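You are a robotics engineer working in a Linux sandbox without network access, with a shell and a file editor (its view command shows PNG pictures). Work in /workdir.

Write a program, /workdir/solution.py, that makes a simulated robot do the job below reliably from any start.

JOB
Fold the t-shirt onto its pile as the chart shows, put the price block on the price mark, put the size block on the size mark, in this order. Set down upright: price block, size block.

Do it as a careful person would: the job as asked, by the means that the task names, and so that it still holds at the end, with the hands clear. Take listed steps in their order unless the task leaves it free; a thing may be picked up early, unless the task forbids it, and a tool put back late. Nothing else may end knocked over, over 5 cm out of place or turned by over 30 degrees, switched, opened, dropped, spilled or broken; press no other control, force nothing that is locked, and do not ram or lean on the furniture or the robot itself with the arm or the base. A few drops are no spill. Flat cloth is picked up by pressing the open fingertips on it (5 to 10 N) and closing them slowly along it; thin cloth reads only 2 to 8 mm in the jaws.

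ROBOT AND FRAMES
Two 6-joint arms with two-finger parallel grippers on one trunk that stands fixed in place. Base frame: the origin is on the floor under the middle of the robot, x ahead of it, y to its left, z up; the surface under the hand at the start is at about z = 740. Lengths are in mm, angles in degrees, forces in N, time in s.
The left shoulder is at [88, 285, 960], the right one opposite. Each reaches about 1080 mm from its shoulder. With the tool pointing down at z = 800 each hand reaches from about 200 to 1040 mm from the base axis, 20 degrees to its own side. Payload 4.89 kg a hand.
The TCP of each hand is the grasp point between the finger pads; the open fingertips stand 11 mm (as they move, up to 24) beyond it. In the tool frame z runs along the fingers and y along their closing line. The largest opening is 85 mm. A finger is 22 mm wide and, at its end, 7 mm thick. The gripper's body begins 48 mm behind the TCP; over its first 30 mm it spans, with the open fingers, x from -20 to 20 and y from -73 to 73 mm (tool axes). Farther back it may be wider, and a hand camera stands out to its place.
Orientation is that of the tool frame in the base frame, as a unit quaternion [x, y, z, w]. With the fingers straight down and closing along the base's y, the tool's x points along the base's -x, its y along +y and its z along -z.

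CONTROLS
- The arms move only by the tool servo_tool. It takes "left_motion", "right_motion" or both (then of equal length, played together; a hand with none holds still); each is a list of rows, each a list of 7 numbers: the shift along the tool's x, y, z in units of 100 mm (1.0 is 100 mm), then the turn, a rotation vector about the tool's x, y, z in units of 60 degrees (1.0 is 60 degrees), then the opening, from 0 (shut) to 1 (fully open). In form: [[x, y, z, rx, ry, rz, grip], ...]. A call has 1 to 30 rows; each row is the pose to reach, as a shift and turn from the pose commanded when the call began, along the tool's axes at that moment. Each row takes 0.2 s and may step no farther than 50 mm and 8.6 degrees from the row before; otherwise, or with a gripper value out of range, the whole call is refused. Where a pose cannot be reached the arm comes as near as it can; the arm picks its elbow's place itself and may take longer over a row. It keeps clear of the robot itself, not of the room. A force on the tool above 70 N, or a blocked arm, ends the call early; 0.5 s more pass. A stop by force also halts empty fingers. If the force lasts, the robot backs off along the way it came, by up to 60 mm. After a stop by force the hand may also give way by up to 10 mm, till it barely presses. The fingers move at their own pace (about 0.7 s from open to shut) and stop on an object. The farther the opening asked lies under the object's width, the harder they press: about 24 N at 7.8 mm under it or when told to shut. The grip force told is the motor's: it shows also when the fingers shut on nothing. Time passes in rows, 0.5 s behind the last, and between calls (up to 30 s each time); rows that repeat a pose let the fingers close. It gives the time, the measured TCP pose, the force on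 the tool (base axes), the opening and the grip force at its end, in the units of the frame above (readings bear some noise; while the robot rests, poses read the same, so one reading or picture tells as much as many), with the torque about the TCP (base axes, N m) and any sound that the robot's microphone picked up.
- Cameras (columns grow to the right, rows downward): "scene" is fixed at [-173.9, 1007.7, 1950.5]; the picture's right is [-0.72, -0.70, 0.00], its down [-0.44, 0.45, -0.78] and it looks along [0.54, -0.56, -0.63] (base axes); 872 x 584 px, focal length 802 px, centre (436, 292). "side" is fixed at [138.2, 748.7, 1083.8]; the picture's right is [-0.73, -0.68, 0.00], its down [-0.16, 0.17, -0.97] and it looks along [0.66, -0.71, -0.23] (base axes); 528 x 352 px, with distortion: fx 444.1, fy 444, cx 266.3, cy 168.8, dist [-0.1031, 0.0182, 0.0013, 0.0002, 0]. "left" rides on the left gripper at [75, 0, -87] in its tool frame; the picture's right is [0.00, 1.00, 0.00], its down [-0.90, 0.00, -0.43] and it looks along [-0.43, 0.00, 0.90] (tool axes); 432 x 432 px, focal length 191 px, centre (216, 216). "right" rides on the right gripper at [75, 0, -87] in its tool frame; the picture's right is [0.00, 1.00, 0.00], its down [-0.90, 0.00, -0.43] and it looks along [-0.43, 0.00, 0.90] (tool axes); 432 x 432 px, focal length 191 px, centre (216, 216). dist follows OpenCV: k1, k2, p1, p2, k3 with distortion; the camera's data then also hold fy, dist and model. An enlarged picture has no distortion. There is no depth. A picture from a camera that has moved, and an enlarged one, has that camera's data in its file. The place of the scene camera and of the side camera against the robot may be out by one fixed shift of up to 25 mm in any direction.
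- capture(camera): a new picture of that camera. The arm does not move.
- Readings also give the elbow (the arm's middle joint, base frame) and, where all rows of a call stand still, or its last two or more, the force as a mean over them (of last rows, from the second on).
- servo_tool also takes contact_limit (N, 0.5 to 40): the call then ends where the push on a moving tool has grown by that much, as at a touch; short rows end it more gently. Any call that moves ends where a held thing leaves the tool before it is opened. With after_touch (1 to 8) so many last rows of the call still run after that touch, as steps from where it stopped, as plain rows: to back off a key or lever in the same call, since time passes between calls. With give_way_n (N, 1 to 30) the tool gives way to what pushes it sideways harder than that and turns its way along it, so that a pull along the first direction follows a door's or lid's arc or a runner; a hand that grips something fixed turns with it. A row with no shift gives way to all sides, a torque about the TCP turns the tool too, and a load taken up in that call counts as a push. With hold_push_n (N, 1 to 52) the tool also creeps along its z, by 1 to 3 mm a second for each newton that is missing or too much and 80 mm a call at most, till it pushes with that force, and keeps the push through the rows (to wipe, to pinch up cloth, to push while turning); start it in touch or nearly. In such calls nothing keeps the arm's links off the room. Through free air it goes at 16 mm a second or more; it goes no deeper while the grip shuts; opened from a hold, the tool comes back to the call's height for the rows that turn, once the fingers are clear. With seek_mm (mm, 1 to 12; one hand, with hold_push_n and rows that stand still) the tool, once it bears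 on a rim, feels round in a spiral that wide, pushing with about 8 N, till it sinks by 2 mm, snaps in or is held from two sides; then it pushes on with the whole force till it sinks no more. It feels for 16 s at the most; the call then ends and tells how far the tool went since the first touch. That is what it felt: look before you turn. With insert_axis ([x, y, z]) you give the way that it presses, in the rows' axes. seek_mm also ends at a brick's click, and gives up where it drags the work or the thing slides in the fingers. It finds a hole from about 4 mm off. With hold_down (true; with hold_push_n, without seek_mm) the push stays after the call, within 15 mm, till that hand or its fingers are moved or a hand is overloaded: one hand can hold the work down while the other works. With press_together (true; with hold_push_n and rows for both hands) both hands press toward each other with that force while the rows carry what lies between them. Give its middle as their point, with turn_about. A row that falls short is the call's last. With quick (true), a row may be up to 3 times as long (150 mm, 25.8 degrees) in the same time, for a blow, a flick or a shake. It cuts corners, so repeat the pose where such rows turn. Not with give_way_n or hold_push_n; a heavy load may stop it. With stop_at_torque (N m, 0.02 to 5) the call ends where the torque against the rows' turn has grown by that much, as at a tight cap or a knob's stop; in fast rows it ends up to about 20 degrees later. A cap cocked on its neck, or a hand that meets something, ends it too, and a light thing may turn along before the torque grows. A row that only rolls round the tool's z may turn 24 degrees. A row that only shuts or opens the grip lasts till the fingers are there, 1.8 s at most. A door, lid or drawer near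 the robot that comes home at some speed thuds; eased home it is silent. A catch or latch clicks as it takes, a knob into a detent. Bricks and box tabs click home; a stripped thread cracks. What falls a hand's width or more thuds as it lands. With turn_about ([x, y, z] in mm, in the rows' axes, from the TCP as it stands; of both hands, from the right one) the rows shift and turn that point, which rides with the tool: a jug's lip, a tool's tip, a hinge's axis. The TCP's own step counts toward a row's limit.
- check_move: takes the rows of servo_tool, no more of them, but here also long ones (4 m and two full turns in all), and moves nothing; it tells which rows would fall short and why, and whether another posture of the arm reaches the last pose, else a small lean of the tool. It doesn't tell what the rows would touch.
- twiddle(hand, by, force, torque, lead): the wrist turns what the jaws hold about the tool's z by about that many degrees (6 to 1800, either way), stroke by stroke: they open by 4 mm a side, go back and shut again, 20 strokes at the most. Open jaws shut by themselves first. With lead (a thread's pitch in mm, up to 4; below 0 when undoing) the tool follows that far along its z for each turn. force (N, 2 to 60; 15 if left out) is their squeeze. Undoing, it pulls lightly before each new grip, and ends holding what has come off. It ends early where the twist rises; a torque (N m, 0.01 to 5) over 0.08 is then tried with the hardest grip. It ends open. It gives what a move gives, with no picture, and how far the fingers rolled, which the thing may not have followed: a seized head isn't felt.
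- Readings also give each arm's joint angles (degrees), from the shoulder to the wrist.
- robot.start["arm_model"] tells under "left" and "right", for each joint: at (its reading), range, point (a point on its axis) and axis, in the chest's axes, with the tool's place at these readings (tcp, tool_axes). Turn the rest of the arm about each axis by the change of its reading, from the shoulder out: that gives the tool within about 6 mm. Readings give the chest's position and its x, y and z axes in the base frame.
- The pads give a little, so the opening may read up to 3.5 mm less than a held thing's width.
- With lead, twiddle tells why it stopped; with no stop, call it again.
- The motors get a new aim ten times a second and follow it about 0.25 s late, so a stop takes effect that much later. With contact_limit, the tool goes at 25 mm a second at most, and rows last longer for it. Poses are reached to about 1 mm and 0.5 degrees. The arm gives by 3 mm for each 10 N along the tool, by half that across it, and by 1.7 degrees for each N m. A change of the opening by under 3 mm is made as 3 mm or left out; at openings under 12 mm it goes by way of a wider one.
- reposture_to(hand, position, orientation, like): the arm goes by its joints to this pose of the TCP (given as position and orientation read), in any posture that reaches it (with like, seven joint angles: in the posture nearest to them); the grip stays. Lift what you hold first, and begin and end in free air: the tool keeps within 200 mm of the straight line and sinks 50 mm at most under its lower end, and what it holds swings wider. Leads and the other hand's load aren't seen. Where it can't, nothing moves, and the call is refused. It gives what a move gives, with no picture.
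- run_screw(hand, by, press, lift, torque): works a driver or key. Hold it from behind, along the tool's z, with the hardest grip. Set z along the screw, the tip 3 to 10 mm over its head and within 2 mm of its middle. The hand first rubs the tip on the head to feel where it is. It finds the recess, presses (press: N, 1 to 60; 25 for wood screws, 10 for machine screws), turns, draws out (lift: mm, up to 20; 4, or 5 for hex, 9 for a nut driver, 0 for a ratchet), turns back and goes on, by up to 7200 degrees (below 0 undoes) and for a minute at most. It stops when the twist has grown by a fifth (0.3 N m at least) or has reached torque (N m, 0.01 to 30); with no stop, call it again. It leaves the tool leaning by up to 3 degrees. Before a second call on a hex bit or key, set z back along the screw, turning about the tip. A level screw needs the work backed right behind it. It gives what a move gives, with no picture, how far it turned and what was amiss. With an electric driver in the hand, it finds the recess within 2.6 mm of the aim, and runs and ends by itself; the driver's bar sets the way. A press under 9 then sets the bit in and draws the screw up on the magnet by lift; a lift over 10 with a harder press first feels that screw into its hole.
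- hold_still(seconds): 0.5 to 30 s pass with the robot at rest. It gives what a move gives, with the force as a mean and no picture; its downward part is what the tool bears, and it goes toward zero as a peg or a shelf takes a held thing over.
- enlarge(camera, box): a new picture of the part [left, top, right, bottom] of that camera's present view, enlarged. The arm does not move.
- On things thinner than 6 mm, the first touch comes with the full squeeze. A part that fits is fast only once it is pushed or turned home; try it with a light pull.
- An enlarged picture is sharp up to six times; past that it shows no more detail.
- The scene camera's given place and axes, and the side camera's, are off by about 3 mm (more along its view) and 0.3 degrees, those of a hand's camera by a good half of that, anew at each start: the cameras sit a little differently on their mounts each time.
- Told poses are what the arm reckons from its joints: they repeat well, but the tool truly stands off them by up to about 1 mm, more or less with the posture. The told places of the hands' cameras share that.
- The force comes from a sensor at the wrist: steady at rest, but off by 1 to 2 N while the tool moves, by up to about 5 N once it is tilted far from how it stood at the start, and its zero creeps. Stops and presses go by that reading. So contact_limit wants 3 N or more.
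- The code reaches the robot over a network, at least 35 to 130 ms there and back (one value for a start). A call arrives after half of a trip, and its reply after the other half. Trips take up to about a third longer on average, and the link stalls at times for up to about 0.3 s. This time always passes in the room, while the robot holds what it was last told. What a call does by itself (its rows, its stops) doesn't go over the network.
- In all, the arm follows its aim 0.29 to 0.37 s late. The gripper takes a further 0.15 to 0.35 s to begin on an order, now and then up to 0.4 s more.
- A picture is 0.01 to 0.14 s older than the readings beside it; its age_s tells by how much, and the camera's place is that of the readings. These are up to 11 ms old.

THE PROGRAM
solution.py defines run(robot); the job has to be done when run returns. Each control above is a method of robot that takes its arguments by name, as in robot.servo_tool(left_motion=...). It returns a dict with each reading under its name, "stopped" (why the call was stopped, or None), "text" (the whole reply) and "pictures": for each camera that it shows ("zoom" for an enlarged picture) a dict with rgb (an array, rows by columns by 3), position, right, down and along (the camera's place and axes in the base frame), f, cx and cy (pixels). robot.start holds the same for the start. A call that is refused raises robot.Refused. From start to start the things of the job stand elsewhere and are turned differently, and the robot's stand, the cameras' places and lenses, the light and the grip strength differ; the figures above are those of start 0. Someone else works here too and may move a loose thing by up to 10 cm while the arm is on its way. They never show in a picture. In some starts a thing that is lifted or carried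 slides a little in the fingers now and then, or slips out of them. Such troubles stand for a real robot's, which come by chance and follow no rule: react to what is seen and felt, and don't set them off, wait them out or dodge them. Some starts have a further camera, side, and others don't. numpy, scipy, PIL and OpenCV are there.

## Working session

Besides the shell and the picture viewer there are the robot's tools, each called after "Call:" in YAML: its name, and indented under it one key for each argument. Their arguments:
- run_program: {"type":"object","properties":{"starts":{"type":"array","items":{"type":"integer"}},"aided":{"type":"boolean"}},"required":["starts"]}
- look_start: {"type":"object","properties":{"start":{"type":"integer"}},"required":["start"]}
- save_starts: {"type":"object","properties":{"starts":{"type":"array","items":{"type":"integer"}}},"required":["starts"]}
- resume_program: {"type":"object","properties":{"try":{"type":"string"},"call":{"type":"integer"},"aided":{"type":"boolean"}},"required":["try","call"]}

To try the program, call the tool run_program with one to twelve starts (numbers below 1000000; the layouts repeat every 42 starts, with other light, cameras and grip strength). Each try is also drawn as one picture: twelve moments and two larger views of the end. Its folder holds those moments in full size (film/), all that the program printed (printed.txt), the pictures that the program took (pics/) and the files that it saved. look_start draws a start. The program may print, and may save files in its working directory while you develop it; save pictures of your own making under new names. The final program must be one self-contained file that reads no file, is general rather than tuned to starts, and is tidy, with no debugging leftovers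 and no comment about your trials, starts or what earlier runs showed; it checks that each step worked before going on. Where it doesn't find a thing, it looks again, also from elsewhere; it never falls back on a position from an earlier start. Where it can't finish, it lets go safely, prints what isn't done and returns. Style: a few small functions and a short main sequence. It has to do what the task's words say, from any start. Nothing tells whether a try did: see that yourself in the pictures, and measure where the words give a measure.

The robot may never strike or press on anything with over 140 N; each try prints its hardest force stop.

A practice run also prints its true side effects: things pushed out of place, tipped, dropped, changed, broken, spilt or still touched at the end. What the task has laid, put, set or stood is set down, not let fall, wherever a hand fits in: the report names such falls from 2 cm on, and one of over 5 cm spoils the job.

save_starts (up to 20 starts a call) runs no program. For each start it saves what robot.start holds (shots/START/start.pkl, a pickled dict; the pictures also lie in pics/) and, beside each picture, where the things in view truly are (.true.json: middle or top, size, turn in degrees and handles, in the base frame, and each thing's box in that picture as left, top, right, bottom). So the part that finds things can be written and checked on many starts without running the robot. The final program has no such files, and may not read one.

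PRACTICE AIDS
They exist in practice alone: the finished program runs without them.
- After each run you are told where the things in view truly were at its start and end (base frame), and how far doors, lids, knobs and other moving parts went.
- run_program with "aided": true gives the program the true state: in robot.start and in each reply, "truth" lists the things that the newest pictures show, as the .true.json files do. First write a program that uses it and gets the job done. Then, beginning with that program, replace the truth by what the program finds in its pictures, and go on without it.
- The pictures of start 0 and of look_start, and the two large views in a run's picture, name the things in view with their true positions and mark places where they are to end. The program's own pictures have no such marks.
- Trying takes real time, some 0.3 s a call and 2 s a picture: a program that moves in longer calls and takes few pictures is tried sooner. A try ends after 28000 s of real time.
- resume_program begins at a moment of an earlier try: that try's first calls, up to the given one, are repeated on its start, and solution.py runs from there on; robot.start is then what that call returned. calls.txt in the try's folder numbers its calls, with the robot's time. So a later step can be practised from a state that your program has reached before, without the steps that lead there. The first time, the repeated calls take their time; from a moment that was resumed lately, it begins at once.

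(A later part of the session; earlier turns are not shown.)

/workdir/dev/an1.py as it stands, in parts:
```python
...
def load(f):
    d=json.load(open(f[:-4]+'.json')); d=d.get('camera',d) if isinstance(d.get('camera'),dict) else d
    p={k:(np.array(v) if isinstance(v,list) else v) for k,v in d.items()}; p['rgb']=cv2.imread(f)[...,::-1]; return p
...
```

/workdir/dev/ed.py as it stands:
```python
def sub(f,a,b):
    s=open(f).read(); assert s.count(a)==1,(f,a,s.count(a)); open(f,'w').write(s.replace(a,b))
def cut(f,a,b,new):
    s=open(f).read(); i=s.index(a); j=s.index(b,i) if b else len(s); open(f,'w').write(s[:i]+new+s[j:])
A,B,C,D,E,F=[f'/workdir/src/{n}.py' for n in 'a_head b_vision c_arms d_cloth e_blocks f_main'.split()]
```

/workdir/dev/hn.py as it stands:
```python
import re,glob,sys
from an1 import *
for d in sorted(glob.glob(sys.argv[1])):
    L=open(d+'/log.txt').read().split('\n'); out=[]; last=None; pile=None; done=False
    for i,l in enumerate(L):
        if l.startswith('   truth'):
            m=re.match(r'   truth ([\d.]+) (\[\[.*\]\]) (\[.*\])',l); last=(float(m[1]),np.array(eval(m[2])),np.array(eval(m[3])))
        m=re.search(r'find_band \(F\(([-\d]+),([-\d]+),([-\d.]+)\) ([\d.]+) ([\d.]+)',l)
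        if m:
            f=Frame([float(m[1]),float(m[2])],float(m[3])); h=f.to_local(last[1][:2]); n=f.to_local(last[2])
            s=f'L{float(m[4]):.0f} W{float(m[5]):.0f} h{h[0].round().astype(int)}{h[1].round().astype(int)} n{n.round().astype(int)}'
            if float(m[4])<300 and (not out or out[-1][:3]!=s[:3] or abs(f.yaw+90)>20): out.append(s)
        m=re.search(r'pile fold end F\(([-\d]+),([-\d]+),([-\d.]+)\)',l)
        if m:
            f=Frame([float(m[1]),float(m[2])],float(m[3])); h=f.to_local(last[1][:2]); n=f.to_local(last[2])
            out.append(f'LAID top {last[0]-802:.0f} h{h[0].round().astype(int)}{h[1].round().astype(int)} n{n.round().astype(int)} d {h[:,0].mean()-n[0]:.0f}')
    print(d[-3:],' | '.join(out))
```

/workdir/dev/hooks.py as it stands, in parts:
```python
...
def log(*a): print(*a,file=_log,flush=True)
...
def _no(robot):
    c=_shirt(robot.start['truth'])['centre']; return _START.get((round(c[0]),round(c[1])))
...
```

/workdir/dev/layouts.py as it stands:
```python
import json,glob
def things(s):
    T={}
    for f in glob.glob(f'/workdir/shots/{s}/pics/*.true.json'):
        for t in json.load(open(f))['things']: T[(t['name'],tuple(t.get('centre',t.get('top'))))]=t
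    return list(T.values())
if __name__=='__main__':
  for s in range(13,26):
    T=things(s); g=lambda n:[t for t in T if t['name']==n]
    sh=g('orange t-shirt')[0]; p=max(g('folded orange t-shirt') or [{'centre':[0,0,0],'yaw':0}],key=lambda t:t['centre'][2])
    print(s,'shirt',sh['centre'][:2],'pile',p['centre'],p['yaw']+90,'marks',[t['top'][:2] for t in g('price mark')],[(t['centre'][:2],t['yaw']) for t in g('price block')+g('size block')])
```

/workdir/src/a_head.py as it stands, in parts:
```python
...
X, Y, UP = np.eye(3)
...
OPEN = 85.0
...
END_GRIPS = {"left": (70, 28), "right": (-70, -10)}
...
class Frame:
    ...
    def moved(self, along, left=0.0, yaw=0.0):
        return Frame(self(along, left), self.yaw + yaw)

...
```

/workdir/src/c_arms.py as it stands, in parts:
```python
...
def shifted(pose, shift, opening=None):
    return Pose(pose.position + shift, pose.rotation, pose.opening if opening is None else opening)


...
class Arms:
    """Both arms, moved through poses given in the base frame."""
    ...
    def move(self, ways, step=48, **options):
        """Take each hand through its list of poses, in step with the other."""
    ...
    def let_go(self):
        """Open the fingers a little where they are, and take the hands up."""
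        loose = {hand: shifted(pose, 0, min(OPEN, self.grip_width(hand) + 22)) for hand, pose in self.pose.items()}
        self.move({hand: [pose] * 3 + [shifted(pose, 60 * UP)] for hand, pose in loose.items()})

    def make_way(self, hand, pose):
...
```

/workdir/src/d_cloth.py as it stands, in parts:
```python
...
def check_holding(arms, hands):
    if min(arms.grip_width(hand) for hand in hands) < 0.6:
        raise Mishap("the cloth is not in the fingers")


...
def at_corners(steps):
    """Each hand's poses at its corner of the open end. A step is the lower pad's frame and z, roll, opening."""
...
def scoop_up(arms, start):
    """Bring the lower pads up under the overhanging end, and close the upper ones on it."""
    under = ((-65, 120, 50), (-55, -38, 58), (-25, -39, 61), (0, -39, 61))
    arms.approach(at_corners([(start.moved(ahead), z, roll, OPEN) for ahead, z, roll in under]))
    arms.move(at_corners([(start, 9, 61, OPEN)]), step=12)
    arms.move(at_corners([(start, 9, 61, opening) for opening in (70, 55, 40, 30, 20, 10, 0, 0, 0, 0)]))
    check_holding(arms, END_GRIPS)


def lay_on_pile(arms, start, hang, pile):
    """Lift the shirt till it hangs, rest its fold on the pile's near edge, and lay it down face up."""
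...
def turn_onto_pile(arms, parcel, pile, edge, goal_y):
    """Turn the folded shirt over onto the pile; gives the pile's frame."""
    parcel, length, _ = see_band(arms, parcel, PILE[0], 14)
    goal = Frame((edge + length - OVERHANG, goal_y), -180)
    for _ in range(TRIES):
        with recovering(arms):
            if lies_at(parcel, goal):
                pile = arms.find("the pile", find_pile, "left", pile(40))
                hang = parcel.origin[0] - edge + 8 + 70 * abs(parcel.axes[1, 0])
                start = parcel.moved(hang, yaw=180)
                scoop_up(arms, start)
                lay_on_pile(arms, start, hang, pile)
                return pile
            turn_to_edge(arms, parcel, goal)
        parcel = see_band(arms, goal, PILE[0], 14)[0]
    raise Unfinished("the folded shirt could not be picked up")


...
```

View /workdir/runs/048_start261/film.png

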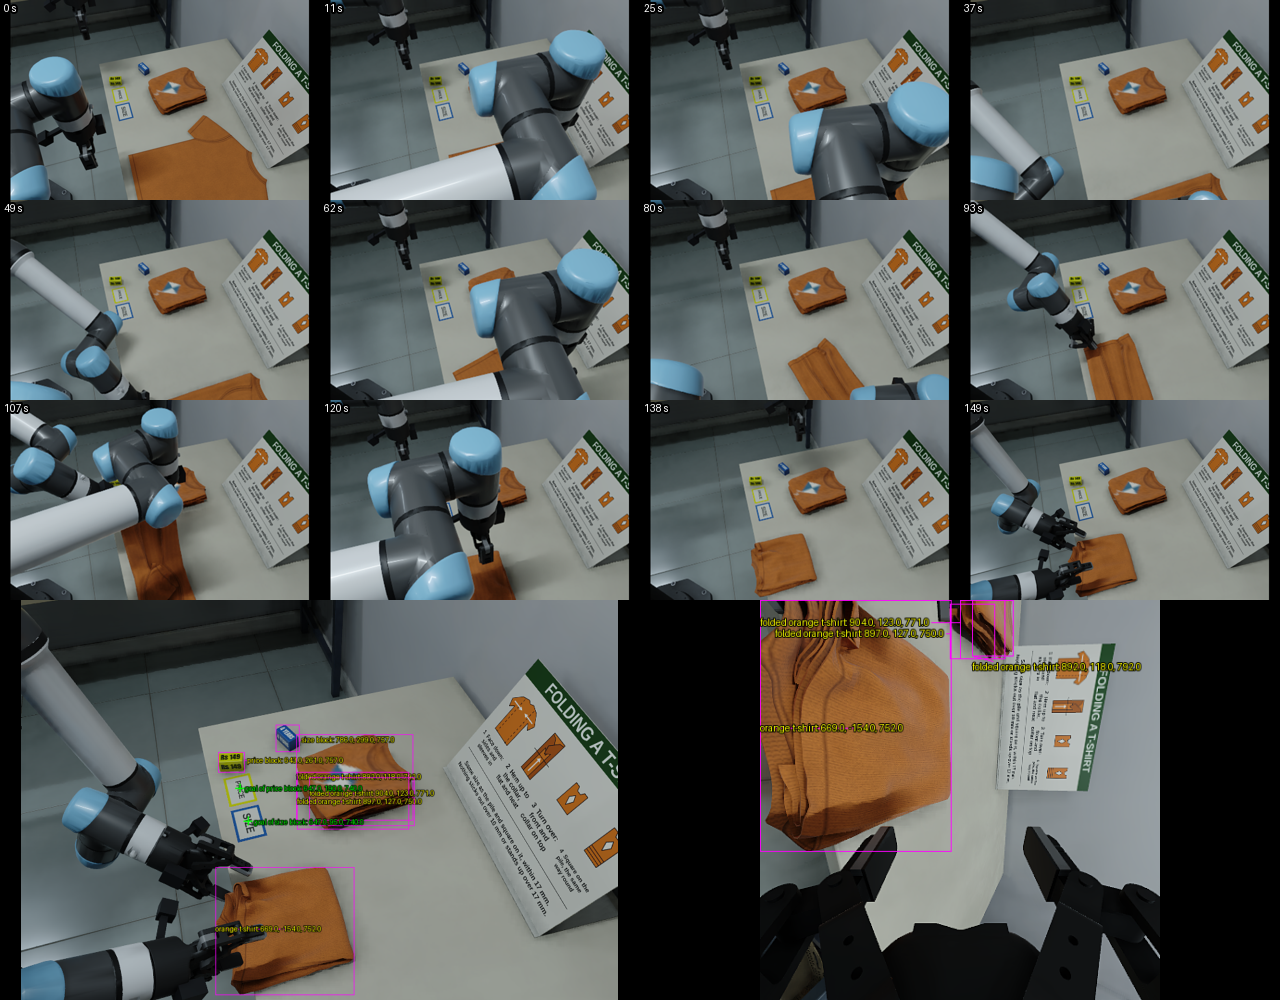

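```bash
cd /workdir; cat runs/048_start261/printed.txt; grep -h "table_edge\|find_mark" runs/048*/log.txt | paste - - - | head -20; for d in runs/048*; do echo $d; grep -A1 "approach<scoop_up" $d/log.txt | cut -c1-170; done
```

```text
Not done: t-shirt, price block, size block (stopped in row 5 (left hand): the force on the tool passed its limit at 92 N (the readings are from after the stop); the commanded pose is now the measured one)
  > find_mark F(645,240,0.0)	  > find_mark F(644,145,0.0)	  > table_edge 581
  > find_mark F(649,139,0.0)	  > find_mark F(649,44,0.0)	  > table_edge 587
  > find_mark F(697,189,0.0)	  > find_mark None	  > find_mark F(696,190,0.0)
  > find_mark None	  > find_mark F(696,189,0.0)	  > find_mark F(696,95,0.0)
  > table_edge 634	  > find_mark F(646,189,0.0)	  > find_mark F(646,94,0.0)
  > table_edge 583	  > find_mark F(652,188,0.0)	  > find_mark F(652,94,0.0)
  > table_edge 591	  > find_mark F(649,190,0.0)	  > find_mark F(650,96,0.0)
  > table_edge 589	  > find_mark F(651,91,0.0)	  > find_mark F(652,-3,0.0)
  > table_edge 590	  > find_mark F(697,240,0.0)	  > find_mark F(697,146,0.0)
  > table_edge 634	  > find_mark F(649,141,0.0)	  > find_mark F(649,47,0.0)
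  > table_edge 588	  > find_mark F(650,190,0.0)	  > find_mark F(649,96,0.0)
  > table_edge 588	  > find_mark F(647,193,0.0)	  > find_mark F(647,97,0.0)
  > table_edge 585	  > find_mark F(650,90,0.0)	  > find_mark F(650,-5,0.0)
  > table_edge 588		
runs/048_start252
[77] approach<scoop_up t=151 | l [584 -70 742] e[-0.9  1.3 -0.5] F[0.7 1.4 1.2] w85.3 f0.0 | r [ 583 -218  743] e[-0.3  0.1 -0.6] F[ 0.2 -0.8 -0.1] w85.3 f0.0 
[78] scoop_up<turn_onto_pile t=152 | l [586 -71 790] e[ 0.4  0.1 -0.5] F[0.3 1.6 1.4] w85.3 f0.1 | r [ 582 -218  791] e[-0.5  0.  -0.4] F[ 0.  -0.6 -0.3] w85.3 f0.0 
runs/048_start254
[77] approach<scoop_up t=142 | l [592 -96 743] e[ 0.6 -0.1  0.3] F[-1.6  0.6 -2.2] w84.8 f0.1 | r [ 590 -242  743] e[ 0.3  0.7 -0.1] F[-3.2  1.2 -0.6] w85.1 f0.1 
[78] scoop_up<turn_onto_pile t=143 | l [592 -96 791] e[ 0.6 -0.3  0. ] F[-1.3  0.5 -2.8] w84.8 f0.1 | r [ 591 -243  791] e[ 0.6  0.4 -0.7] F[-2.8  0.9 -1.6] w85.1 f0.1 
runs/048_start256
[81] approach<scoop_up t=152 | l [635 -74 742] e[-1.4  0.6 -1.2] F[0.6 0.1 0.6] w85.1 f0.0 | r [ 636 -221  745] e[-1.2  0.1  1.6] F[-2.9  1.6  0.3] w85.1 f0.0 
[82] scoop_up<turn_onto_pile t=154 | l [636 -75 791] e[-0.7 -0.5  0.3] F[0.6 0.7 0. ] w85.1 f0.2 | r [ 636 -222  790] e[-0.8 -0.1 -0.9] F[-2.5  1.1  0.4] w85.1 f0.0 
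runs/048_start260
[77] approach<scoop_up t=143 | l [587 -72 743] e[-0.   0.4 -0.3] F[-0.3  0.2  1.2] w85.0 f0.1 | r [ 584 -220  743] e[ 0.4 -0.4 -0.1] F[-0.1 -0.4 -0.5] w85.0 f0.1 
[78] scoop_up<turn_onto_pile t=144 | l [587 -73 790] e[ 0.2 -0.2 -0.5] F[-0.3  0.6  0.7] w85.0 f0.0 | r [ 584 -220  791] e[ 0.3 -0.6 -0.1] F[ 0.2  0.  -1.3] w85.0 f0.0 
runs/048_start261
[77] approach<scoop_up t=143 | l [596 -77 742] e[ 0.9  0.1 -0.5] F[ 2.4 -0.9 -0.3] w85.2 f0.1 | r [ 592 -223  744] e[-0.4  0.5  0.4] F[ 3.2 -1.6  1.4] w85.2 f0.1 
[78] scoop_up<turn_onto_pile t=145 | l [596 -77 755] e[  1.   -0.3 -36. ] F[ 3.4 -0.8 -6.9] w85.2 f0.2 | r [ 593 -223  785] e[ 0.4  0.6 -6.4] F[ 4.  -1.2  2. ] w85.2 f0.1
runs/048_start264
[77] approach<scoop_up t=140 | l [593 -74 742] e[ 0.2  1.2 -1. ] F[-1.2  0.7 -2.1] w85.2 f0.0 | r [ 592 -223  743] e[ 0.6 -1.3 -0.7] F[ 1.3  0.1 -0.8] w85.2 f0.1 
[78] scoop_up<turn_onto_pile t=142 | l [593 -75 791] e[0.1 0.1 0.2] F[-0.9  1.4 -1.9] w85.2 f0.1 | r [ 591 -222  791] e[ 0.  -0.3 -0.7] F[ 1.6  0.5 -0.7] w85.2 f0.0 
runs/048_start265
[77] approach<scoop_up t=143 | l [ 590 -121  743] e[-0.3 -0.4  0. ] F[-1.5 -1.3  3.2] w85.3 f0.0 | r [ 593 -267  744] e[-0.4  0.5  0.6] F[-2.7  0.6  3.4] w85.3 f0.1 
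[78] scoop_up<turn_onto_pile t=144 | l [ 590 -121  791] e[-0.4 -0.5 -0.3] F[-0.8 -1.9  2. ] w85.3 f0.1 | r [ 593 -268  791] e[-0.6  0.1 -0.1] F[-2.5  0.4  2.3] w85.3 f0.1
runs/048_start267
[77] approach<scoop_up t=143 | l [637 -79 743] e[ 0.9 -0.4  0.2] F[-3.9  1.2  0.8] w85.2 f0.0 | r [ 638 -225  743] e[ 0.3  0.8 -0. ] F[ 4.  -2.2  3.1] w85.2 f0.1 
[78] scoop_up<turn_onto_pile t=145 | l [637 -78 791] e[ 0.5 -0.1  0.2] F[-3.8  1.2  0.5] w85.2 f0.0 | r [ 637 -225  791] e[ 0.   0.7 -0. ] F[ 4. -2.  3.] w85.2 f0.0 
runs/048_start270
[77] approach<scoop_up t=142 | l [590 -76 742] e[-1.7  1.1 -0.6] F[-1.3  0.4 -0.4] w85.3 f0.0 | r [ 590 -224  744] e[-0.1  0.5  0.8] F[2.7 1.6 1.1] w85.3 f0.0 
[78] scoop_up<turn_onto_pile t=144 | l [592 -78 790] e[ 0.  -0.2 -0.4] F[-1.   0.5  0. ] w85.3 f0.1 | r [ 589 -225  792] e[-0.5  0.   1. ] F[2.6 1.4 1. ] w85.3 f0.0 
runs/048_start274
[77] approach<scoop_up t=145 | l [592 -70 742] e[ 0.1  0.8 -0.9] F[0.3 2.6 1.2] w85.1 f0.1 | r [ 591 -218  743] e[-0.   0.3 -0.1] F[-2.5  1.8 -2. ] w85.1 f0.1 
[78] scoop_up<turn_onto_pile t=146 | l [592 -70 790] e[ 0.2  0.6 -0.8] F[0.1 2.4 1.1] w85.1 f0.2 | r [ 590 -218  790] e[-0.7 -0.3 -1. ] F[-2.3  1.6 -1.8] w85.1 f0.1 
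runs/048_start276
[77] approach<scoop_up t=146 | l [590 -74 742] e[ 1.  -1.  -0.8] F[1.2 1.6 1.8] w85.2 f0.0 | r [ 588 -220  743] e[ 0.1  0.4 -0. ] F[ 0.8 -0.3 -3.2] w85.2 f0.0 
[78] scoop_up<turn_onto_pile t=148 | l [589 -74 791] e[ 0.1 -0.3  0.3] F[1.3 1.7 1.5] w85.2 f0.1 | r [ 588 -220  792] e[-0.1  0.3  0.4] F[ 1.8 -0.2 -3. ] w85.2 f0.0 
runs/048_start277
[77] approach<scoop_up t=147 | l [ 590 -165  744] e[ 0.3 -0.3  0.7] F[2.5 4.5 2.8] w84.6 f0.1 | r [ 591 -312  744] e[ 0.2 -0.4  0.5] F[-2.   1.1  0.8] w85.0 f0.1 
[78] scoop_up<turn_onto_pile t=149 | l [ 590 -165  792] e[ 0.4 -0.4  0.6] F[3.2 4.5 2.2] w84.6 f0.1 | r [ 591 -312  791] e[ 0.  -0.6 -0. ] F[-1.7  1.   0.4] w85.0 f0.0 
```

```bash
cd /workdir; cat > dev/edge.py <<'EOF'
import glob,re,numpy as np
rows=[]
for d in sorted(glob.glob('runs/0[34]*')):
    try: t=open(d+'/log.txt').read()
    except: continue
    e=re.search(r'table_edge (\d+)',t); m=re.search(r'approach<scoop_up t=\d+ \| l \[\s*(\d+).*?\| r \[\s*(\d+)',t)
    if e and m:
        E=int(e.group(1)); T=587 if E<612 else 637
        rows.append((E-T,int(m.group(1))-T,int(m.group(2))-T,'stopped' in t[m.end():m.end()+500]))
r=np.array(rows); print(len(r)); print('edge err',r[:,0].mean(),r[:,0].std(),r[:,0].min(),r[:,0].max())
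print('left',np.bincount(r[:,1]-r[:,1].min()),r[:,1].min()); print('right',np.bincount(r[:,2]-r[:,2].min()),r[:,2].min()); print(r[r[:,3]>0]); print(r[r[:,1]>6])
EOF
python3 dev/edge.py; cd dev; python3 an1.py '../runs/048*'; python3 hn.py '../runs/048*'; python3 tv4.py '../runs/048*'
```

```text
70
edge err -1.8285714285714285 2.4493231051597477 -7 4
left [ 2  3  3  6  6  7  9 16  7  4  5  1  0  1] -4
right [ 1  0  0  0  1  5  6  3 11 10  9  6  9  4  4  1] -9
[[4 9 5 1]]
[[-1  7 -1  0]
 [ 4  9  5  1]]
048 252 before: sides -1.9 1.0 fold -2.0 | after: fit [ 5. -6.] -0.9 share 0.98 edges [-2.4 -3.1 -0.3] kite [-26.   4.] -5.7
048 254 before: sides -1.1 1.0 fold 0.9 | after: fit [-6. -1.] 0.1 share 0.97 edges [ 0.3 -1.   1.4] kite [-33.   3.] 3.7
048 256 before: sides 1.4 -0.1 fold 2.2 | after: fit [-4. -2.] -0.4 share 0.91 edges [-0.3 -3.2 -0.4] kite [-35.   6.] 3.2
048 260 before: sides -2.0 0.0 fold -1.8 | after: fit [6. 1.] 1.4 share 0.90 edges [0.3 6.4 0.4] kite [-39.  -6.] 6.2
048 264 before: sides 1.2 -2.1 fold -1.2 | after: fit [4. 4.] 4.2 share 0.99 edges [ 6.1  3.5 -0.1] kite [-34.  -3.] 1.7
048 265 before: sides 2.7 0.7 fold 1.2 | after: fit [-4.  4.] -0.5 share 0.97 edges [ 1.4  1.  -2.2] kite [-31.  12.] 2.5
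048 267 before: sides 1.6 -0.3 fold 1.0 | after: fit [2. 5.] 1.6 share 0.95 edges [ 2.9  0.9 -0. ] kite [-40.   7.] -1.1
048 270 before: sides -1.3 0.1 fold -1.9 | after: fit [5. 7.] -0.9 share 0.91 edges [ 1.1  0.6 -0.4] kite [-35.  12.] -1.0
048 274 before: sides -1.8 2.2 fold -3.1 | after: fit [ 4. -3.] 1.1 share 0.84 edges [2.  0.1 0.2] kite [-35.   3.] 7.4
048 276 before: sides 0.6 -0.5 fold 1.4 | after: fit [2. 7.] -1.3 share 0.96 edges [ 1.3  1.3 -0.2] kite [-30.   3.] -4.0
048 277 before: sides 1.6 0.6 fold 1.0 | after: fit [1. 4.] 3.1 share 0.76 edges [5.3 0.8 1.3] kite [-26.  -9.] -3.0
252 L235 W183 h[193 -24][210  49] n[226  -9] | L228 W180 h[189 -22][206  52] n[222  -7] | L215 W180 h[186 -18][204  57] n[201  -2] | LAID top 35 h[208  15][215 -71] n[216  -7] d -4
254 L230 W181 h[206 -26][204  39] n[214   1] | L224 W177 h[203 -25][201  41] n[211   2] | L214 W178 h[200 -27][199  38] n[201   3] | LAID top 30 h[211  24][214 -36] n[205  -1] d 8
256 L235 W188 h[204 -15][195  42] n[226 -10] | L229 W185 h[201 -13][191  44] n[223  -7] | L217 W184 h[195 -14][187  42] n[203  -7] | LAID top 33 h[201   9][203 -47] n[204   7] d -2
260 L222 W186 h[199 -31][205  29] n[208   2] | L215 W183 h[195 -29][200  31] n[203   3] | L206 W186 h[195 -33][197  31] n[192   5] | LAID top 37 h[209  31][216 -17] n[196  -4] d 16
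261 L233 W192 h[196 -41][209  36] n[218  16] | L226 W189 h[192 -39][205  38] n[214  18] | L220 W190 h[191 -43][205  36] n[207  16]
264 L222 W178 h[202 -34][201  14] n[206   2] | L217 W175 h[199 -33][198  15] n[203   3] | L212 W175 h[204 -37][201  15] n[202   2] | LAID top 39 h[216  38][218  -8] n[202   1] d 15
265 L229 W184 h[208 -24][198  17] n[216 -12] | L218 W181 h[200 -26][191  13] n[205 -14] | LAID top 33 h[218  29][209 -12] n[207  16] d 7
267 L221 W176 h[209 -38][199  14] n[207  -6] | L215 W173 h[206 -36][196  16] n[204  -4] | L208 W172 h[206 -40][196  12] n[197  -8] | LAID top 32 h[219  32][213  -8] n[199  11] d 17
270 L228 W184 h[200 -32][205  41] n[215  -4] | L218 W182 h[197 -35][201  36] n[205  -7] | LAID top 40 h[215  33][215 -32] n[206   5] d 9
274 L228 W191 h[200 -31][206  37] n[216  -9] | L221 W188 h[199 -30][206  40] n[207  -6] | LAID top 35 h[207  33][217 -44] n[203   6] d 9
276 L227 W182 h[206 -29][205  30] n[212   3] | L210 W180 h[202 -28][202  30] n[202   5] | LAID top 33 h[225  31][220 -26] n[209  -5] d 13
277 L230 W185 h[209 -40][206  18] n[215  12] | L221 W183 h[203 -38][200  20] n[209  13] | L218 W185 h[200 -42][198  16] n[204  10] | LAID top 34 h[222  45][217  -4] n[212  -5] d 7
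252 miss [  6. -17.   7.   1.]
254 miss [-7. -1. -6.  0.]
256 miss [ -2.  -5. -12.  -0.]
260 miss [  7. -10.  -1.   3.]Traceback (most recent call last):
  File "/workdir/dev/tv4.py", line 7, in <module>
    m=re.findall(r'pile fold end F\(([-\d]+),([-\d]+),([-\d.]+)\)',log); pile=Frame([float(v) for v in m[0][:2]],float(m[0][2])).moved(112)
                                                                                                       ~^^^
IndexError: list index out of range
```

```bash
cd /workdir/dev; cat > /tmp/e.py <<'EOF'
from ed import *
sub(D,'''    """Bring the lower pads up under the overhanging end, and close the upper ones on it."""
''','''    """Bring the lower pads up under the overhanging end, and close the upper ones on it.

    Gives how far short of start the pads had to keep to get past the table's edge.
    """
''')
sub(D,'''    arms.move(at_corners([(start, 9, 61, OPEN)]), step=12)
    arms.move(at_corners([(start, 9, 61, opening) for opening in (70, 55, 40, 30, 20, 10, 0, 0, 0, 0)]))
    check_holding(arms, END_GRIPS)
''','''    for short in range(0, 60, 6):
        arms.move(at_corners([(start.moved(-short), z, 61, OPEN) for z in (-39, 9)]), step=12, contact_limit=10)
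        if not arms.reading["stopped"]:
            break
    arms.move(at_corners([(start.moved(-short), 9, 61, opening) for opening in (70, 55, 40, 30, 20, 10, 0, 0, 0, 0)]))
    check_holding(arms, END_GRIPS)
    return short
''')
sub(D,'''                hang = parcel.origin[0] - edge + 8 + 70 * abs(parcel.axes[1, 0])
                start = parcel.moved(hang, yaw=180)
                scoop_up(arms, start)
                lay_on_pile(arms, start, hang, pile)
''','''                hang = parcel.origin[0] - edge + 9 + 70 * abs(parcel.axes[1, 0])
                hang += scoop_up(arms, parcel.moved(hang, yaw=180))
                lay_on_pile(arms, parcel.moved(hang, yaw=180), hang, pile)
''')
sub(C,'''        self.move({hand: [pose] * 3 + [shifted(pose, 60 * UP)] for hand, pose in loose.items()})
''','''        self.move({hand: [pose] * 3 + [shifted(pose, 60 * UP)] for hand, pose in loose.items()}, contact_limit=30)
''')
EOF
python3 - < /tmp/e.py; cat hooks.py; cat x6.py; cat mk.sh; python3 scan.py '../runs/048*/scan*'
```

```text
# ================= development hooks
import time as _time, sys as _sys
np.set_printoptions(precision=1,suppress=True,linewidth=200)
_log=open('log.txt','w'); _N=[0]; _A=[None]; _T0=_time.time()
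def log(*a): print(*a,file=_log,flush=True)
def _who():
    f=_sys._getframe(2); n=[]
    while f and len(n)<3:
        if f.f_code.co_name[0] not in '_<' and f.f_code.co_name not in('move','play','shift','call'): n.append(f.f_code.co_name)
        f=f.f_back
    return '<'.join(n[:2])
def _fmt(v):
    if isinstance(v,Frame): return f'F({v.origin[0]:.0f},{v.origin[1]:.0f},{v.yaw:.1f})'
    if isinstance(v,(tuple,list)): return '('+' '.join(_fmt(x) for x in v)+')'
    if isinstance(v,np.ndarray): return str(v) if v.size<8 else '..'
    if isinstance(v,dict): return '{}'
    if isinstance(v,float): return f'{v:.1f}'
    return str(v)
class _Robot:
    def __init__(s,r): s.r=r; s.start=r.start; s.Refused=r.Refused; s.truth=None
    def __getattr__(s,k):
        def call(**kw):
            r=getattr(s.r,k)(**kw); _N[0]+=1
            if r.get('truth'):
                s.truth=r['truth']
                for t in s.truth:
                    if t['name']=='orange t-shirt' and (k=='capture' or kw.get('camera')=='side'): log('   truth',t['top_z'],np.array(t['own_corners']).astype(int).tolist(),t['neck'])
            if k!='servo_tool': log(f'[{_N[0]}] {k} {kw.get("camera","")}')
            return r
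        return call
_play=Arms.play
def _play2(s,paths,options):
    try: _play(s,paths,options)
    finally:
        r=s.reading
        log(f"[{_N[0]}] {_who()} t={r['clock']:.0f}",*[f"| {h[0]} {np.array(r[h+'_position']).round().astype(int)} e{np.array(r[h+'_position'])-p[-1].position} F{np.array(r[h+'_contact_force'])} w{r[h+'_grip_width']} f{r[h+'_finger_force']}" for h,p in paths.items()],r['stopped'] or '')
Arms.play=_play2
def _logged(n):
    f=globals()[n]
    def g(*a,**k):
        r=f(*a,**k); log('  >',n,_fmt(r)); return r
    globals()[n]=g
for _n in 'find_shirt find_band find_pile find_mark find_block table_edge stands_at collar_end plan_grasp'.split(): _logged(_n)
def _zoom(arms,hand,k=125,row=168): arms.robot.enlarge(camera=hand,box=[216-k,row-k,216+k,row+k])
def _after(n,fn):
    f=globals()[n]
    def g(arms,*a,**k):
        r=f(arms,*a,**k); fn(arms,r); return r
    globals()[n]=g
def _peek(arms,h,P,yaw,dist=320,tilt=42):
    R=tool(yaw,tilt); ax=turn(R[:,1],8)@R@np.array([-.43,0,.9])
    arms.move({h:[Pose(np.array(P)-dist*ax-R@np.array([75,0,-87.]),R,OPEN)]}); _zoom(arms,h,85,185)
def _pileview(arms,pile):
    log('  pile fold end',_fmt(pile.moved(-112)))
    _peek(arms,'left',pile(0,0,70),pile.yaw-70); _scan(arms,'left',pile,'pile',z0=62)
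_after('see_fold',lambda arms,r:(_zoom(arms,'right',140,155),log('  reach',[round(v) for s in(1,-1) for v in side_reach(*r,s).values()])))
def _sb(arms,r):
    if r[1]>300 and abs(r[0].yaw+90)<8: _zoom(arms,'right',125)
    if r[1]<300 and _sys._getframe(2).f_code.co_name!='fold_hem': _zoom(arms,'right',80)
_after('see_band',_sb)
_cs=check_square
def check_square(arms,pile):
    try: _cs(arms,pile)
    finally: _pileview(arms,pile)
_run=run
def run(robot):
    try: _run(_Robot(robot))
    finally: log('wall',round(_time.time()-_T0))
import pickle as _pk
def _scan(arms,hand,fr,name,half=(135,115),z0=0):
    "three close pictures for a stereo height map"
    pics=[]; C=fr(0,0,z0+15); H=300 if half[0]<150 else 330
    for dx,dy in((0,-75),(-70,0),(0,75)):
        R=tool(0,0); cam=C+[dx-60,dy,H+60]; arms.make_way(hand,Pose(cam-R@[75,0,-87.],R,OPEN))
        d=np.array([fr(a*half[0],s*half[1],z0+15) for a in(-1,1) for s in(-1,1)])-cam
        zz=d@(R@[-.43,0,.9]); px=np.column_stack([216+191*(d@R[:,1])/zz,216+191*(d@(R@[-.9,0,-.43]))/zz]).clip(0,432)
        pics.append(arms.robot.enlarge(camera=hand,box=[int(v) for v in(*px.min(0),*px.max(0))])['pictures']['zoom'])
    _pk.dump(dict(pics=pics,origin=fr.origin,yaw=fr.yaw,half=half,z0=z0),open(f'scan_{_N[0]:03d}_{name}.pkl','wb'))
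_START={(866, -223): 0, (849, -193): 1, (867, -300): 2, (835, -262): 3, (897, -301): 4, (856, -284): 5, (840, -281): 6, (850, -287): 7, (850, -299): 8, (848, -278): 9, (841, -305): 10, (892, -188): 11, (840, -269): 12, (846, -416): 13, (819, -201): 14, (889, -279): 15, (899, -292): 16, (850, -286): 17, (849, -340): 18, (900, -289): 19, (844, -319): 20, (867, -327): 21, (850, -316): 22, (845, -290): 23, (846, -288): 24, (837, -364): 25}
def _shirt(truth): return [t for t in truth if t['name']=='orange t-shirt'][0]
def _no(robot):
    c=_shirt(robot.start['truth'])['centre']; return _START.get((round(c[0]),round(c[1])))
def _band(arms,guess,length,z):
    r=see_band(arms,guess,length,z); t=_shirt(arms.robot.truth)
    log('  BAND',_fmt(r),'top',t['top_z']-740,'corners',np.column_stack([r[0].to_local(t['own_corners']),np.array(t['own_corners'])[:,2]-740]).round().astype(int).tolist(),'neck',r[0].to_local(t['neck']).round()); return r
import json as _json, os as _os
def _shot(arms,P,size=190,cams=('scene','side')):
    for c in cams:
        if c not in _CAM:
            try: _CAM[c]=arms.robot.capture(camera=c)['pictures'][c]
            except Exception: _CAM[c]=None
        p=_CAM[c]
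        if p is None: continue
        d=np.array(P)-p['position']; z=d@p['along']; u=p['cx']+p['f']*(d@p['right'])/z; v=p['cy']+p['f']*(d@p['down'])/z; k=p['f']*size/z
        H,W=p['rgb'].shape[:2]
        arms.robot.enlarge(camera=c,box=[int(max(0,u-k)),int(max(0,v-k)),int(min(W,u+k)),int(min(H,v+k))])
_CAM={}; _RUN=''
def _mid(arms): return (arms.pose['left'].position+arms.pose['right'].position)/2
_move=Arms.move
def _move2(s,ways,step=48,**o):
    names=[_sys._getframe(i).f_code.co_name for i in(1,2)]
    _move(s,ways,step,**o)
    if names[0]=='scoop_up' and len(ways['left'])==1:
        _zoom(s,'left',110,230); _zoom(s,'right',110,230)
Arms.move=_move2
#!/bin/bash
# mk.sh [extra files in dev]  -> solution.py
cd /workdir; cat src/[a-f]_*.py > solution.py
for f in "$@"; do cat dev/$f >> solution.py; done
048/252_094_pile z pct 5,25,50,75,95,99.5: [16. 22. 24. 29. 32. 35.]
048/254_096_pile z pct 5,25,50,75,95,99.5: [ 6. 16. 20. 26. 30. 58.]
048/256_100_pile z pct 5,25,50,75,95,99.5: [10. 14. 18. 23. 26. 28.]
048/260_094_pile z pct 5,25,50,75,95,99.5: [10. 17. 23. 30. 35. 36.]
048/264_094_pile z pct 5,25,50,75,95,99.5: [10. 17. 22. 26. 34. 36.]
048/265_096_pile z pct 5,25,50,75,95,99.5: [ 8. 14. 17. 23. 29. 46.]
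048/267_095_pile z pct 5,25,50,75,95,99.5: [ 8. 14. 18. 23. 28. 29.]
048/270_094_pile z pct 5,25,50,75,95,99.5: [ 5. 12. 17. 23. 32. 35.]
048/274_094_pile z pct 5,25,50,75,95,99.5: [ 6. 12. 16. 22. 29. 30.]
048/276_095_pile z pct 5,25,50,75,95,99.5: [11. 18. 23. 29. 34. 35.]
048/277_095_pile z pct 5,25,50,75,95,99.5: [12. 18. 23. 28. 34. 35.]
```

View /workdir/dev/t.png

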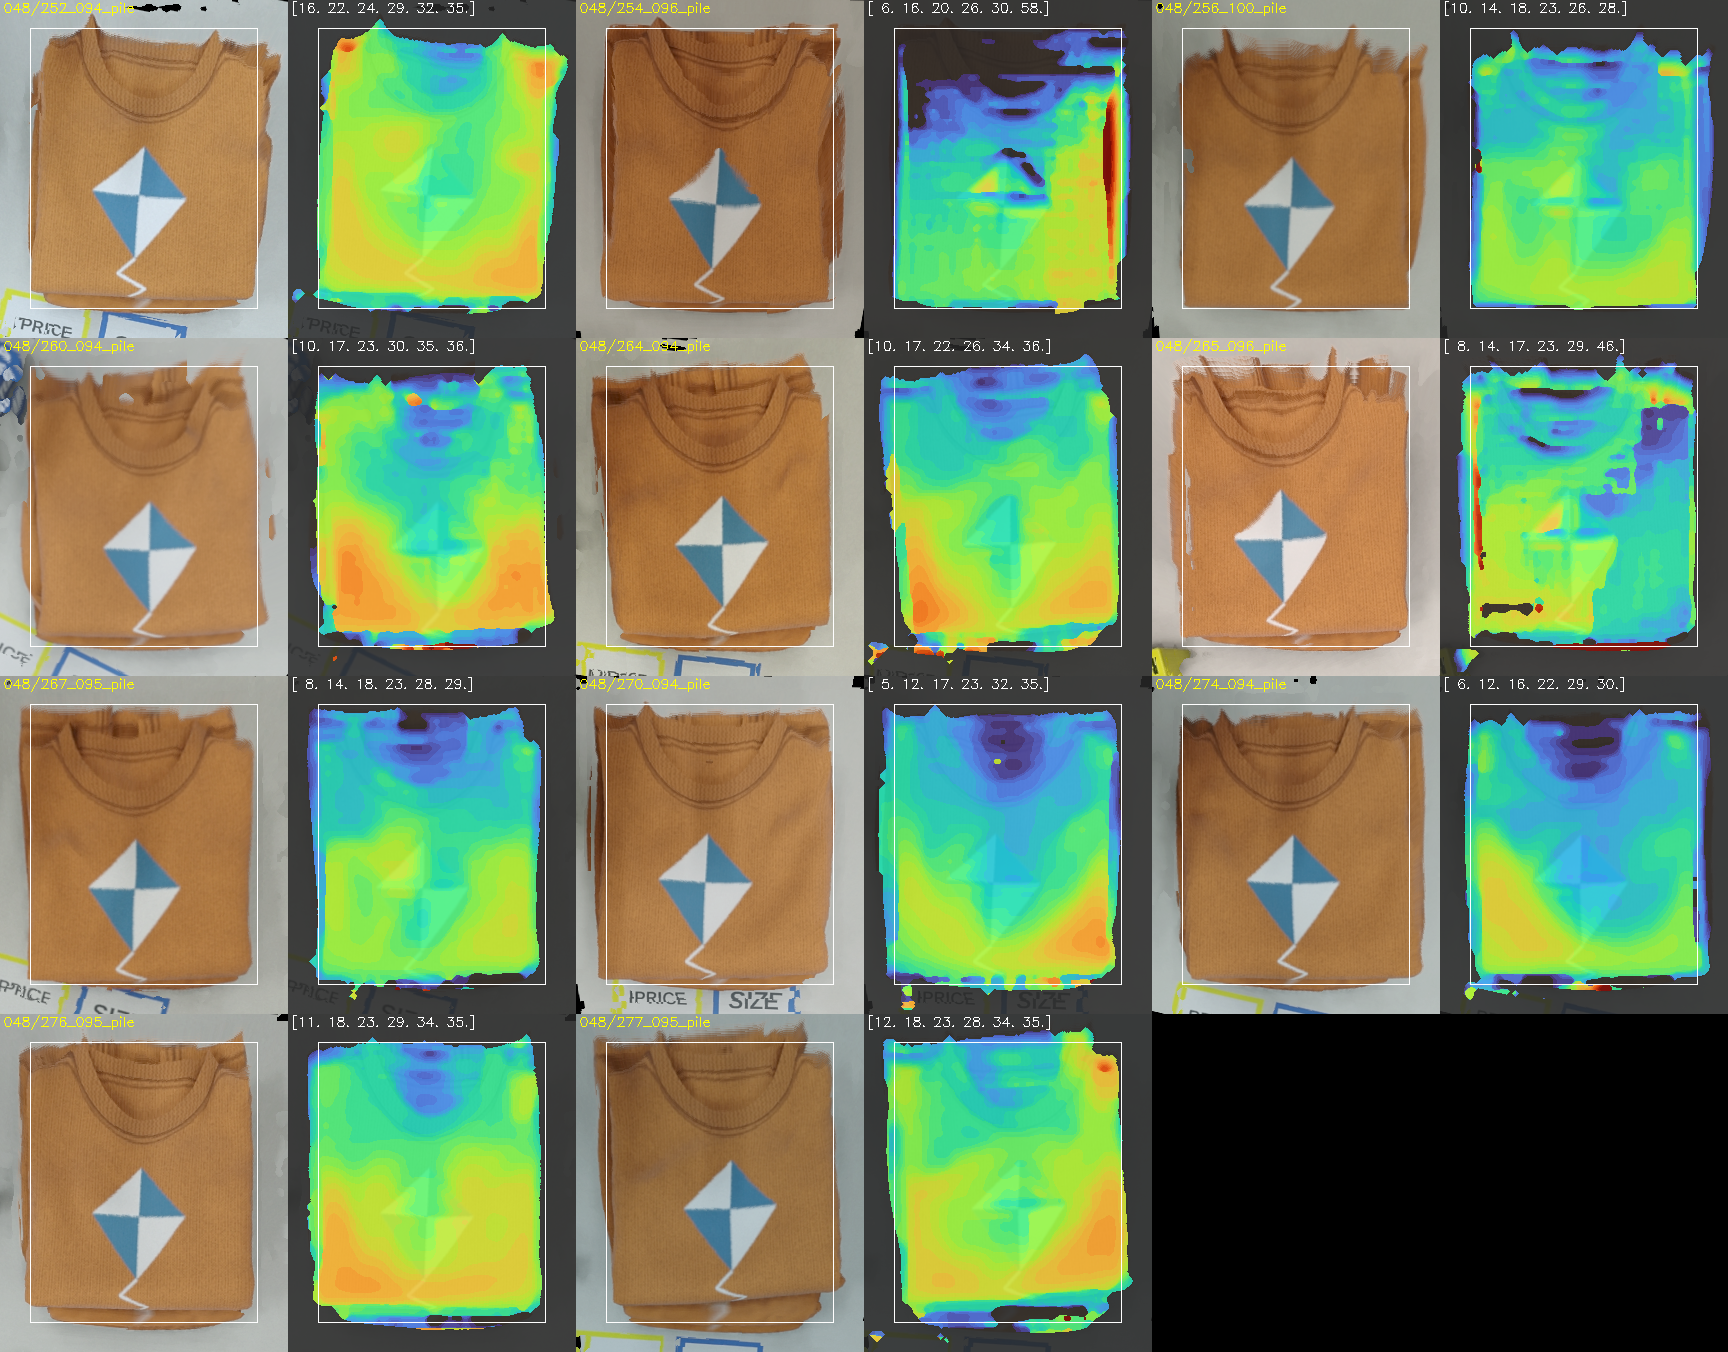

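```bash
cd /workdir/dev; cat > x17.py <<'EOF'
_te=table_edge
def table_edge(p):
    e=_te(p); T=587 if e<612 else 637
    return T+_BIAS[0] if _BIAS[0] else e
_BIAS=[0]
_run17=run
def run(robot):
    n=_no(robot); _BIAS[0]={0:6,2:8,4:10,8:13}.get(n,0); log('bias',_BIAS[0]); _run17(robot)
_pic=Arms.picture
def _pic2(s,c):
    p=_pic(s,c); t=[x for x in (s.robot.truth or []) if x['name']=='folded orange t-shirt']
    if t: log('   piles',[[round(v) for v in x['centre']] for x in sorted(t,key=lambda x:x['centre'][2])])
    return p
Arms.picture=_pic2
EOF
./mk.sh hooks.py x17.py; LIM=32 python3 fake2.py 0 5 2>&1 | tail -5; python3 - <<'EOF'
import json,glob
f=sorted(glob.glob('/workdir/shots/25/pics/*scene.true.json')+glob.glob('/workdir/shots/25/*true.json')+glob.glob('/workdir/shots/25/*/*true.json'))
print(f[:3])
for t in json.load(open(f[0])) if f else []: print(t)
EOF
```

```text
     scoop_up<turn_onto_pile call 81: short {'right': 4} clear (111, 'fing', 'cam', 0)
     scoop_up<turn_onto_pile call 82: short {'right': 10} clear (110, 'fing', 'cam', 0)
start 5 time 189 calls 117 pile [806.0, 144.0] -19.0 edge 587.0 | price across (270, 10) off [0. 0.] yaw -289.0 z 13x44 max 44 n 36 minx 57 | size across (90, 10) off [0. 0.] yaw -90.0 z 12x44 max 44 n 20 minx 28
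     scoop_up<turn_onto_pile call 81: short {'right': 4} clear (111, 'fing', 'cam', 0)
     scoop_up<turn_onto_pile call 82: short {'right': 10} clear (110, 'fing', 'cam', 0)
['/workdir/shots/25/pics/000_left.true.json', '/workdir/shots/25/pics/000_right.true.json', '/workdir/shots/25/pics/000_scene.true.json']
time_s
things
```

```bash
cd /workdir/dev; cat fake2.py | head -90; python3 - <<'EOF'
import json
for t in json.load(open('/workdir/shots/25/pics/000_scene.true.json'))['things']: print(t)
EOF
```

```text
import sys,glob; sys.path.insert(0,'/workdir/dev')
from fake import Fake
from layouts import things
import fake
src=''.join(open(f).read() for f in sorted(glob.glob('/workdir/src/[a-f]_*.py')))
EXTRA={13:((848,90,792),-112)}
def trial(n,blocks_only=False):
    g={}; exec(src,g); np=g['np']; Frame=g['Frame']; T=things(n); get=lambda k:[t for t in T if t['name']==k]
    sh=get('orange t-shirt')[0]; c=np.array(sh['own_corners']); hem=(c[0]+c[1])/2; u=np.array(sh['neck'])-hem
    P=get('folded orange t-shirt')
    p=max(P,key=lambda t:t['centre'][2]) if P else dict(centre=EXTRA.get(n,((830,100,0),0))[0],yaw=EXTRA.get(n,(0,-90))[1])
    st=dict(shirt=Frame(hem,np.degrees(np.arctan2(u[1],u[0]))),crease={1:260.,-1:260.},length=446)
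    mk=(get('price mark') or [None])[0]; mk=np.array(mk['top']) if mk else np.array(get('size mark')[0]['top'])+[0,95,0]
    marks={'price':Frame(mk),'size':Frame(mk-[0,95,0])}
    B={k:Frame(get(k+' block')[0]['centre'],get(k+' block')[0]['yaw']) if get(k+' block') else Frame(mk+[150,170,0]) for k in marks}
    g['table_edge']=lambda p:mk[0]-62; g['find_pile']=lambda pic,*a:Frame(p['centre'],p['yaw']+90); g['find_mark']=lambda pic,k:marks[k]
    g['find_shirt']=lambda *a:(st['shirt'],st['shirt'].to_base(g['SHIRT'])); g['side_reach']=lambda s,o,side:dict(left=st['crease'][side],right=st['crease'][side]); g['plan_view']=lambda *a:0; g['cloth_outline']=lambda *a:0; g['stands_at']=lambda p,k,pl:B[k] is pl
    g['find_band']=lambda *a:(st['shirt'],st['length'],183); g['collar_end']=lambda *a:None; g['find_block']=lambda pic,k,m,*a:B[k]
    def wrap(name,fn):
        f=g[name]
        def w(*a,**k):
            r=f(*a,**k); fn(a,r); return r
        g[name]=w
    wrap('slide',lambda a,r:st.update(shirt=a[1][-1])); wrap('turn_side_over',lambda a,r:st['crease'].update({a[3]:91.}))
    wrap('turn_hem_over',lambda a,r:st.update(shirt=a[1].moved(48),length=228))
    f=Fake(n); out=[]; f.edge=mk[0]-60
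    def placed(a,r):
        k=min(B,key=lambda k:np.linalg.norm(B[k].origin-a[0].origin)); B[k]=a[1]; out.append(f'{k} across {a[2]} off {(a[1].origin-marks[k].origin)[:2].round()} yaw {a[1].yaw} z {[round(p.position[2]-r[0].position[2]+6) for p in r].count(44)}x44 max {max(round(p.position[2]-r[0].position[2]+6) for p in r)} n {len(r)} minx {min(p.position[0] for p in r)-f.edge:.0f}')
    wrap("plan_route",placed); g["check_square"]=lambda *a:None
    g['Arms'].grip_width=lambda s,h:40.
    servo=f.servo_tool
    def sv(**k):
        m=len(f.notes); r=servo(**k); fr=sys._getframe(1); names=[]
        while fr: names.append(fr.f_code.co_name); fr=fr.f_back
        if len(f.notes)>m: f.notes[-1]='<'.join([x for x in names if x not in('play','move','shift','w')][:2])+' '+f.notes[-1].split(' q ')[0]
        return r
    f.servo_tool=sv
    if blocks_only: g['fold_shirt']=lambda a,e,p:p
    g['run'](f)
    print('start',n,'time',round(f.t),'calls',f.n,'pile',p['centre'][:2],p['yaw']+90,'edge',mk[0]-60,'|',' | '.join(out)); 
    for x in f.notes:
        if 'short {}' not in x or int(x.split('clear (')[1].split(',')[0])<int(__import__('os').environ.get('LIM',37)): print('    ',x)
for a in sys.argv[1:]:
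    if a!='-b': trial(int(a),'-b' in sys.argv)
{'name': 'orange t-shirt', 'centre': [837.0, -364.0, 742.0], 'corners': [[618.0, -547.0, 742.0], [970.0, -607.0, 743.0], [933.0, -104.0, 743.0], [594.0, -215.0, 742.0]], 'top_z': 748.0, 'own_corners': [[618.0, -547.0, 742.0], [594.0, -215.0, 742.0], [933.0, -104.0, 743.0], [970.0, -607.0, 743.0]], 'lies_open': 1.0, 'neck': [1039.0, -349.0, 742.0], 'box': [300, 351, 711, 584]}
{'name': 'price block', 'centre': [643.0, 263.0, 757.0], 'size': [55.0, 28.0, 34.0], 'yaw': -48.0, 'tilt': 0, 'foot_top_z': [740.0, 774.0], 'box': [321, 203, 353, 235]}
{'name': 'price mark', 'top': [647.0, 90.0, 740.0], 'size': [84.0, 62.0], 'yaw': -90.0}
{'name': 'size block', 'centre': [732.0, 178.0, 757.0], 'size': [55.0, 28.0, 34.0], 'yaw': 91.0, 'tilt': 0, 'foot_top_z': [740.0, 774.0], 'box': [379, 226, 398, 258]}
{'name': 'size mark', 'top': [647.0, -5.0, 740.0], 'size': [84.0, 62.0], 'yaw': -90.0}
{'name': 'folded orange t-shirt', 'centre': [796.0, 1.0, 792.0], 'size': [189.0, 229.0, 21.0], 'yaw': -87.0, 'tilt': 0, 'foot_top_z': [782.0, 802.0], 'box': [361, 246, 516, 338]}
{'name': 'folded orange t-shirt', 'centre': [809.0, 3.0, 771.0], 'size': [189.0, 229.0, 21.0], 'yaw': -86.0, 'tilt': 0, 'foot_top_z': [758.0, 783.0], 'box': [374, 269, 520, 349]}
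{'name': 'folded orange t-shirt', 'centre': [802.0, 6.0, 750.0], 'size': [189.0, 229.0, 21.0], 'yaw': -88.0, 'tilt': 0, 'foot_top_z': [738.0, 762.0], 'box': [364, 309, 506, 356]}
```

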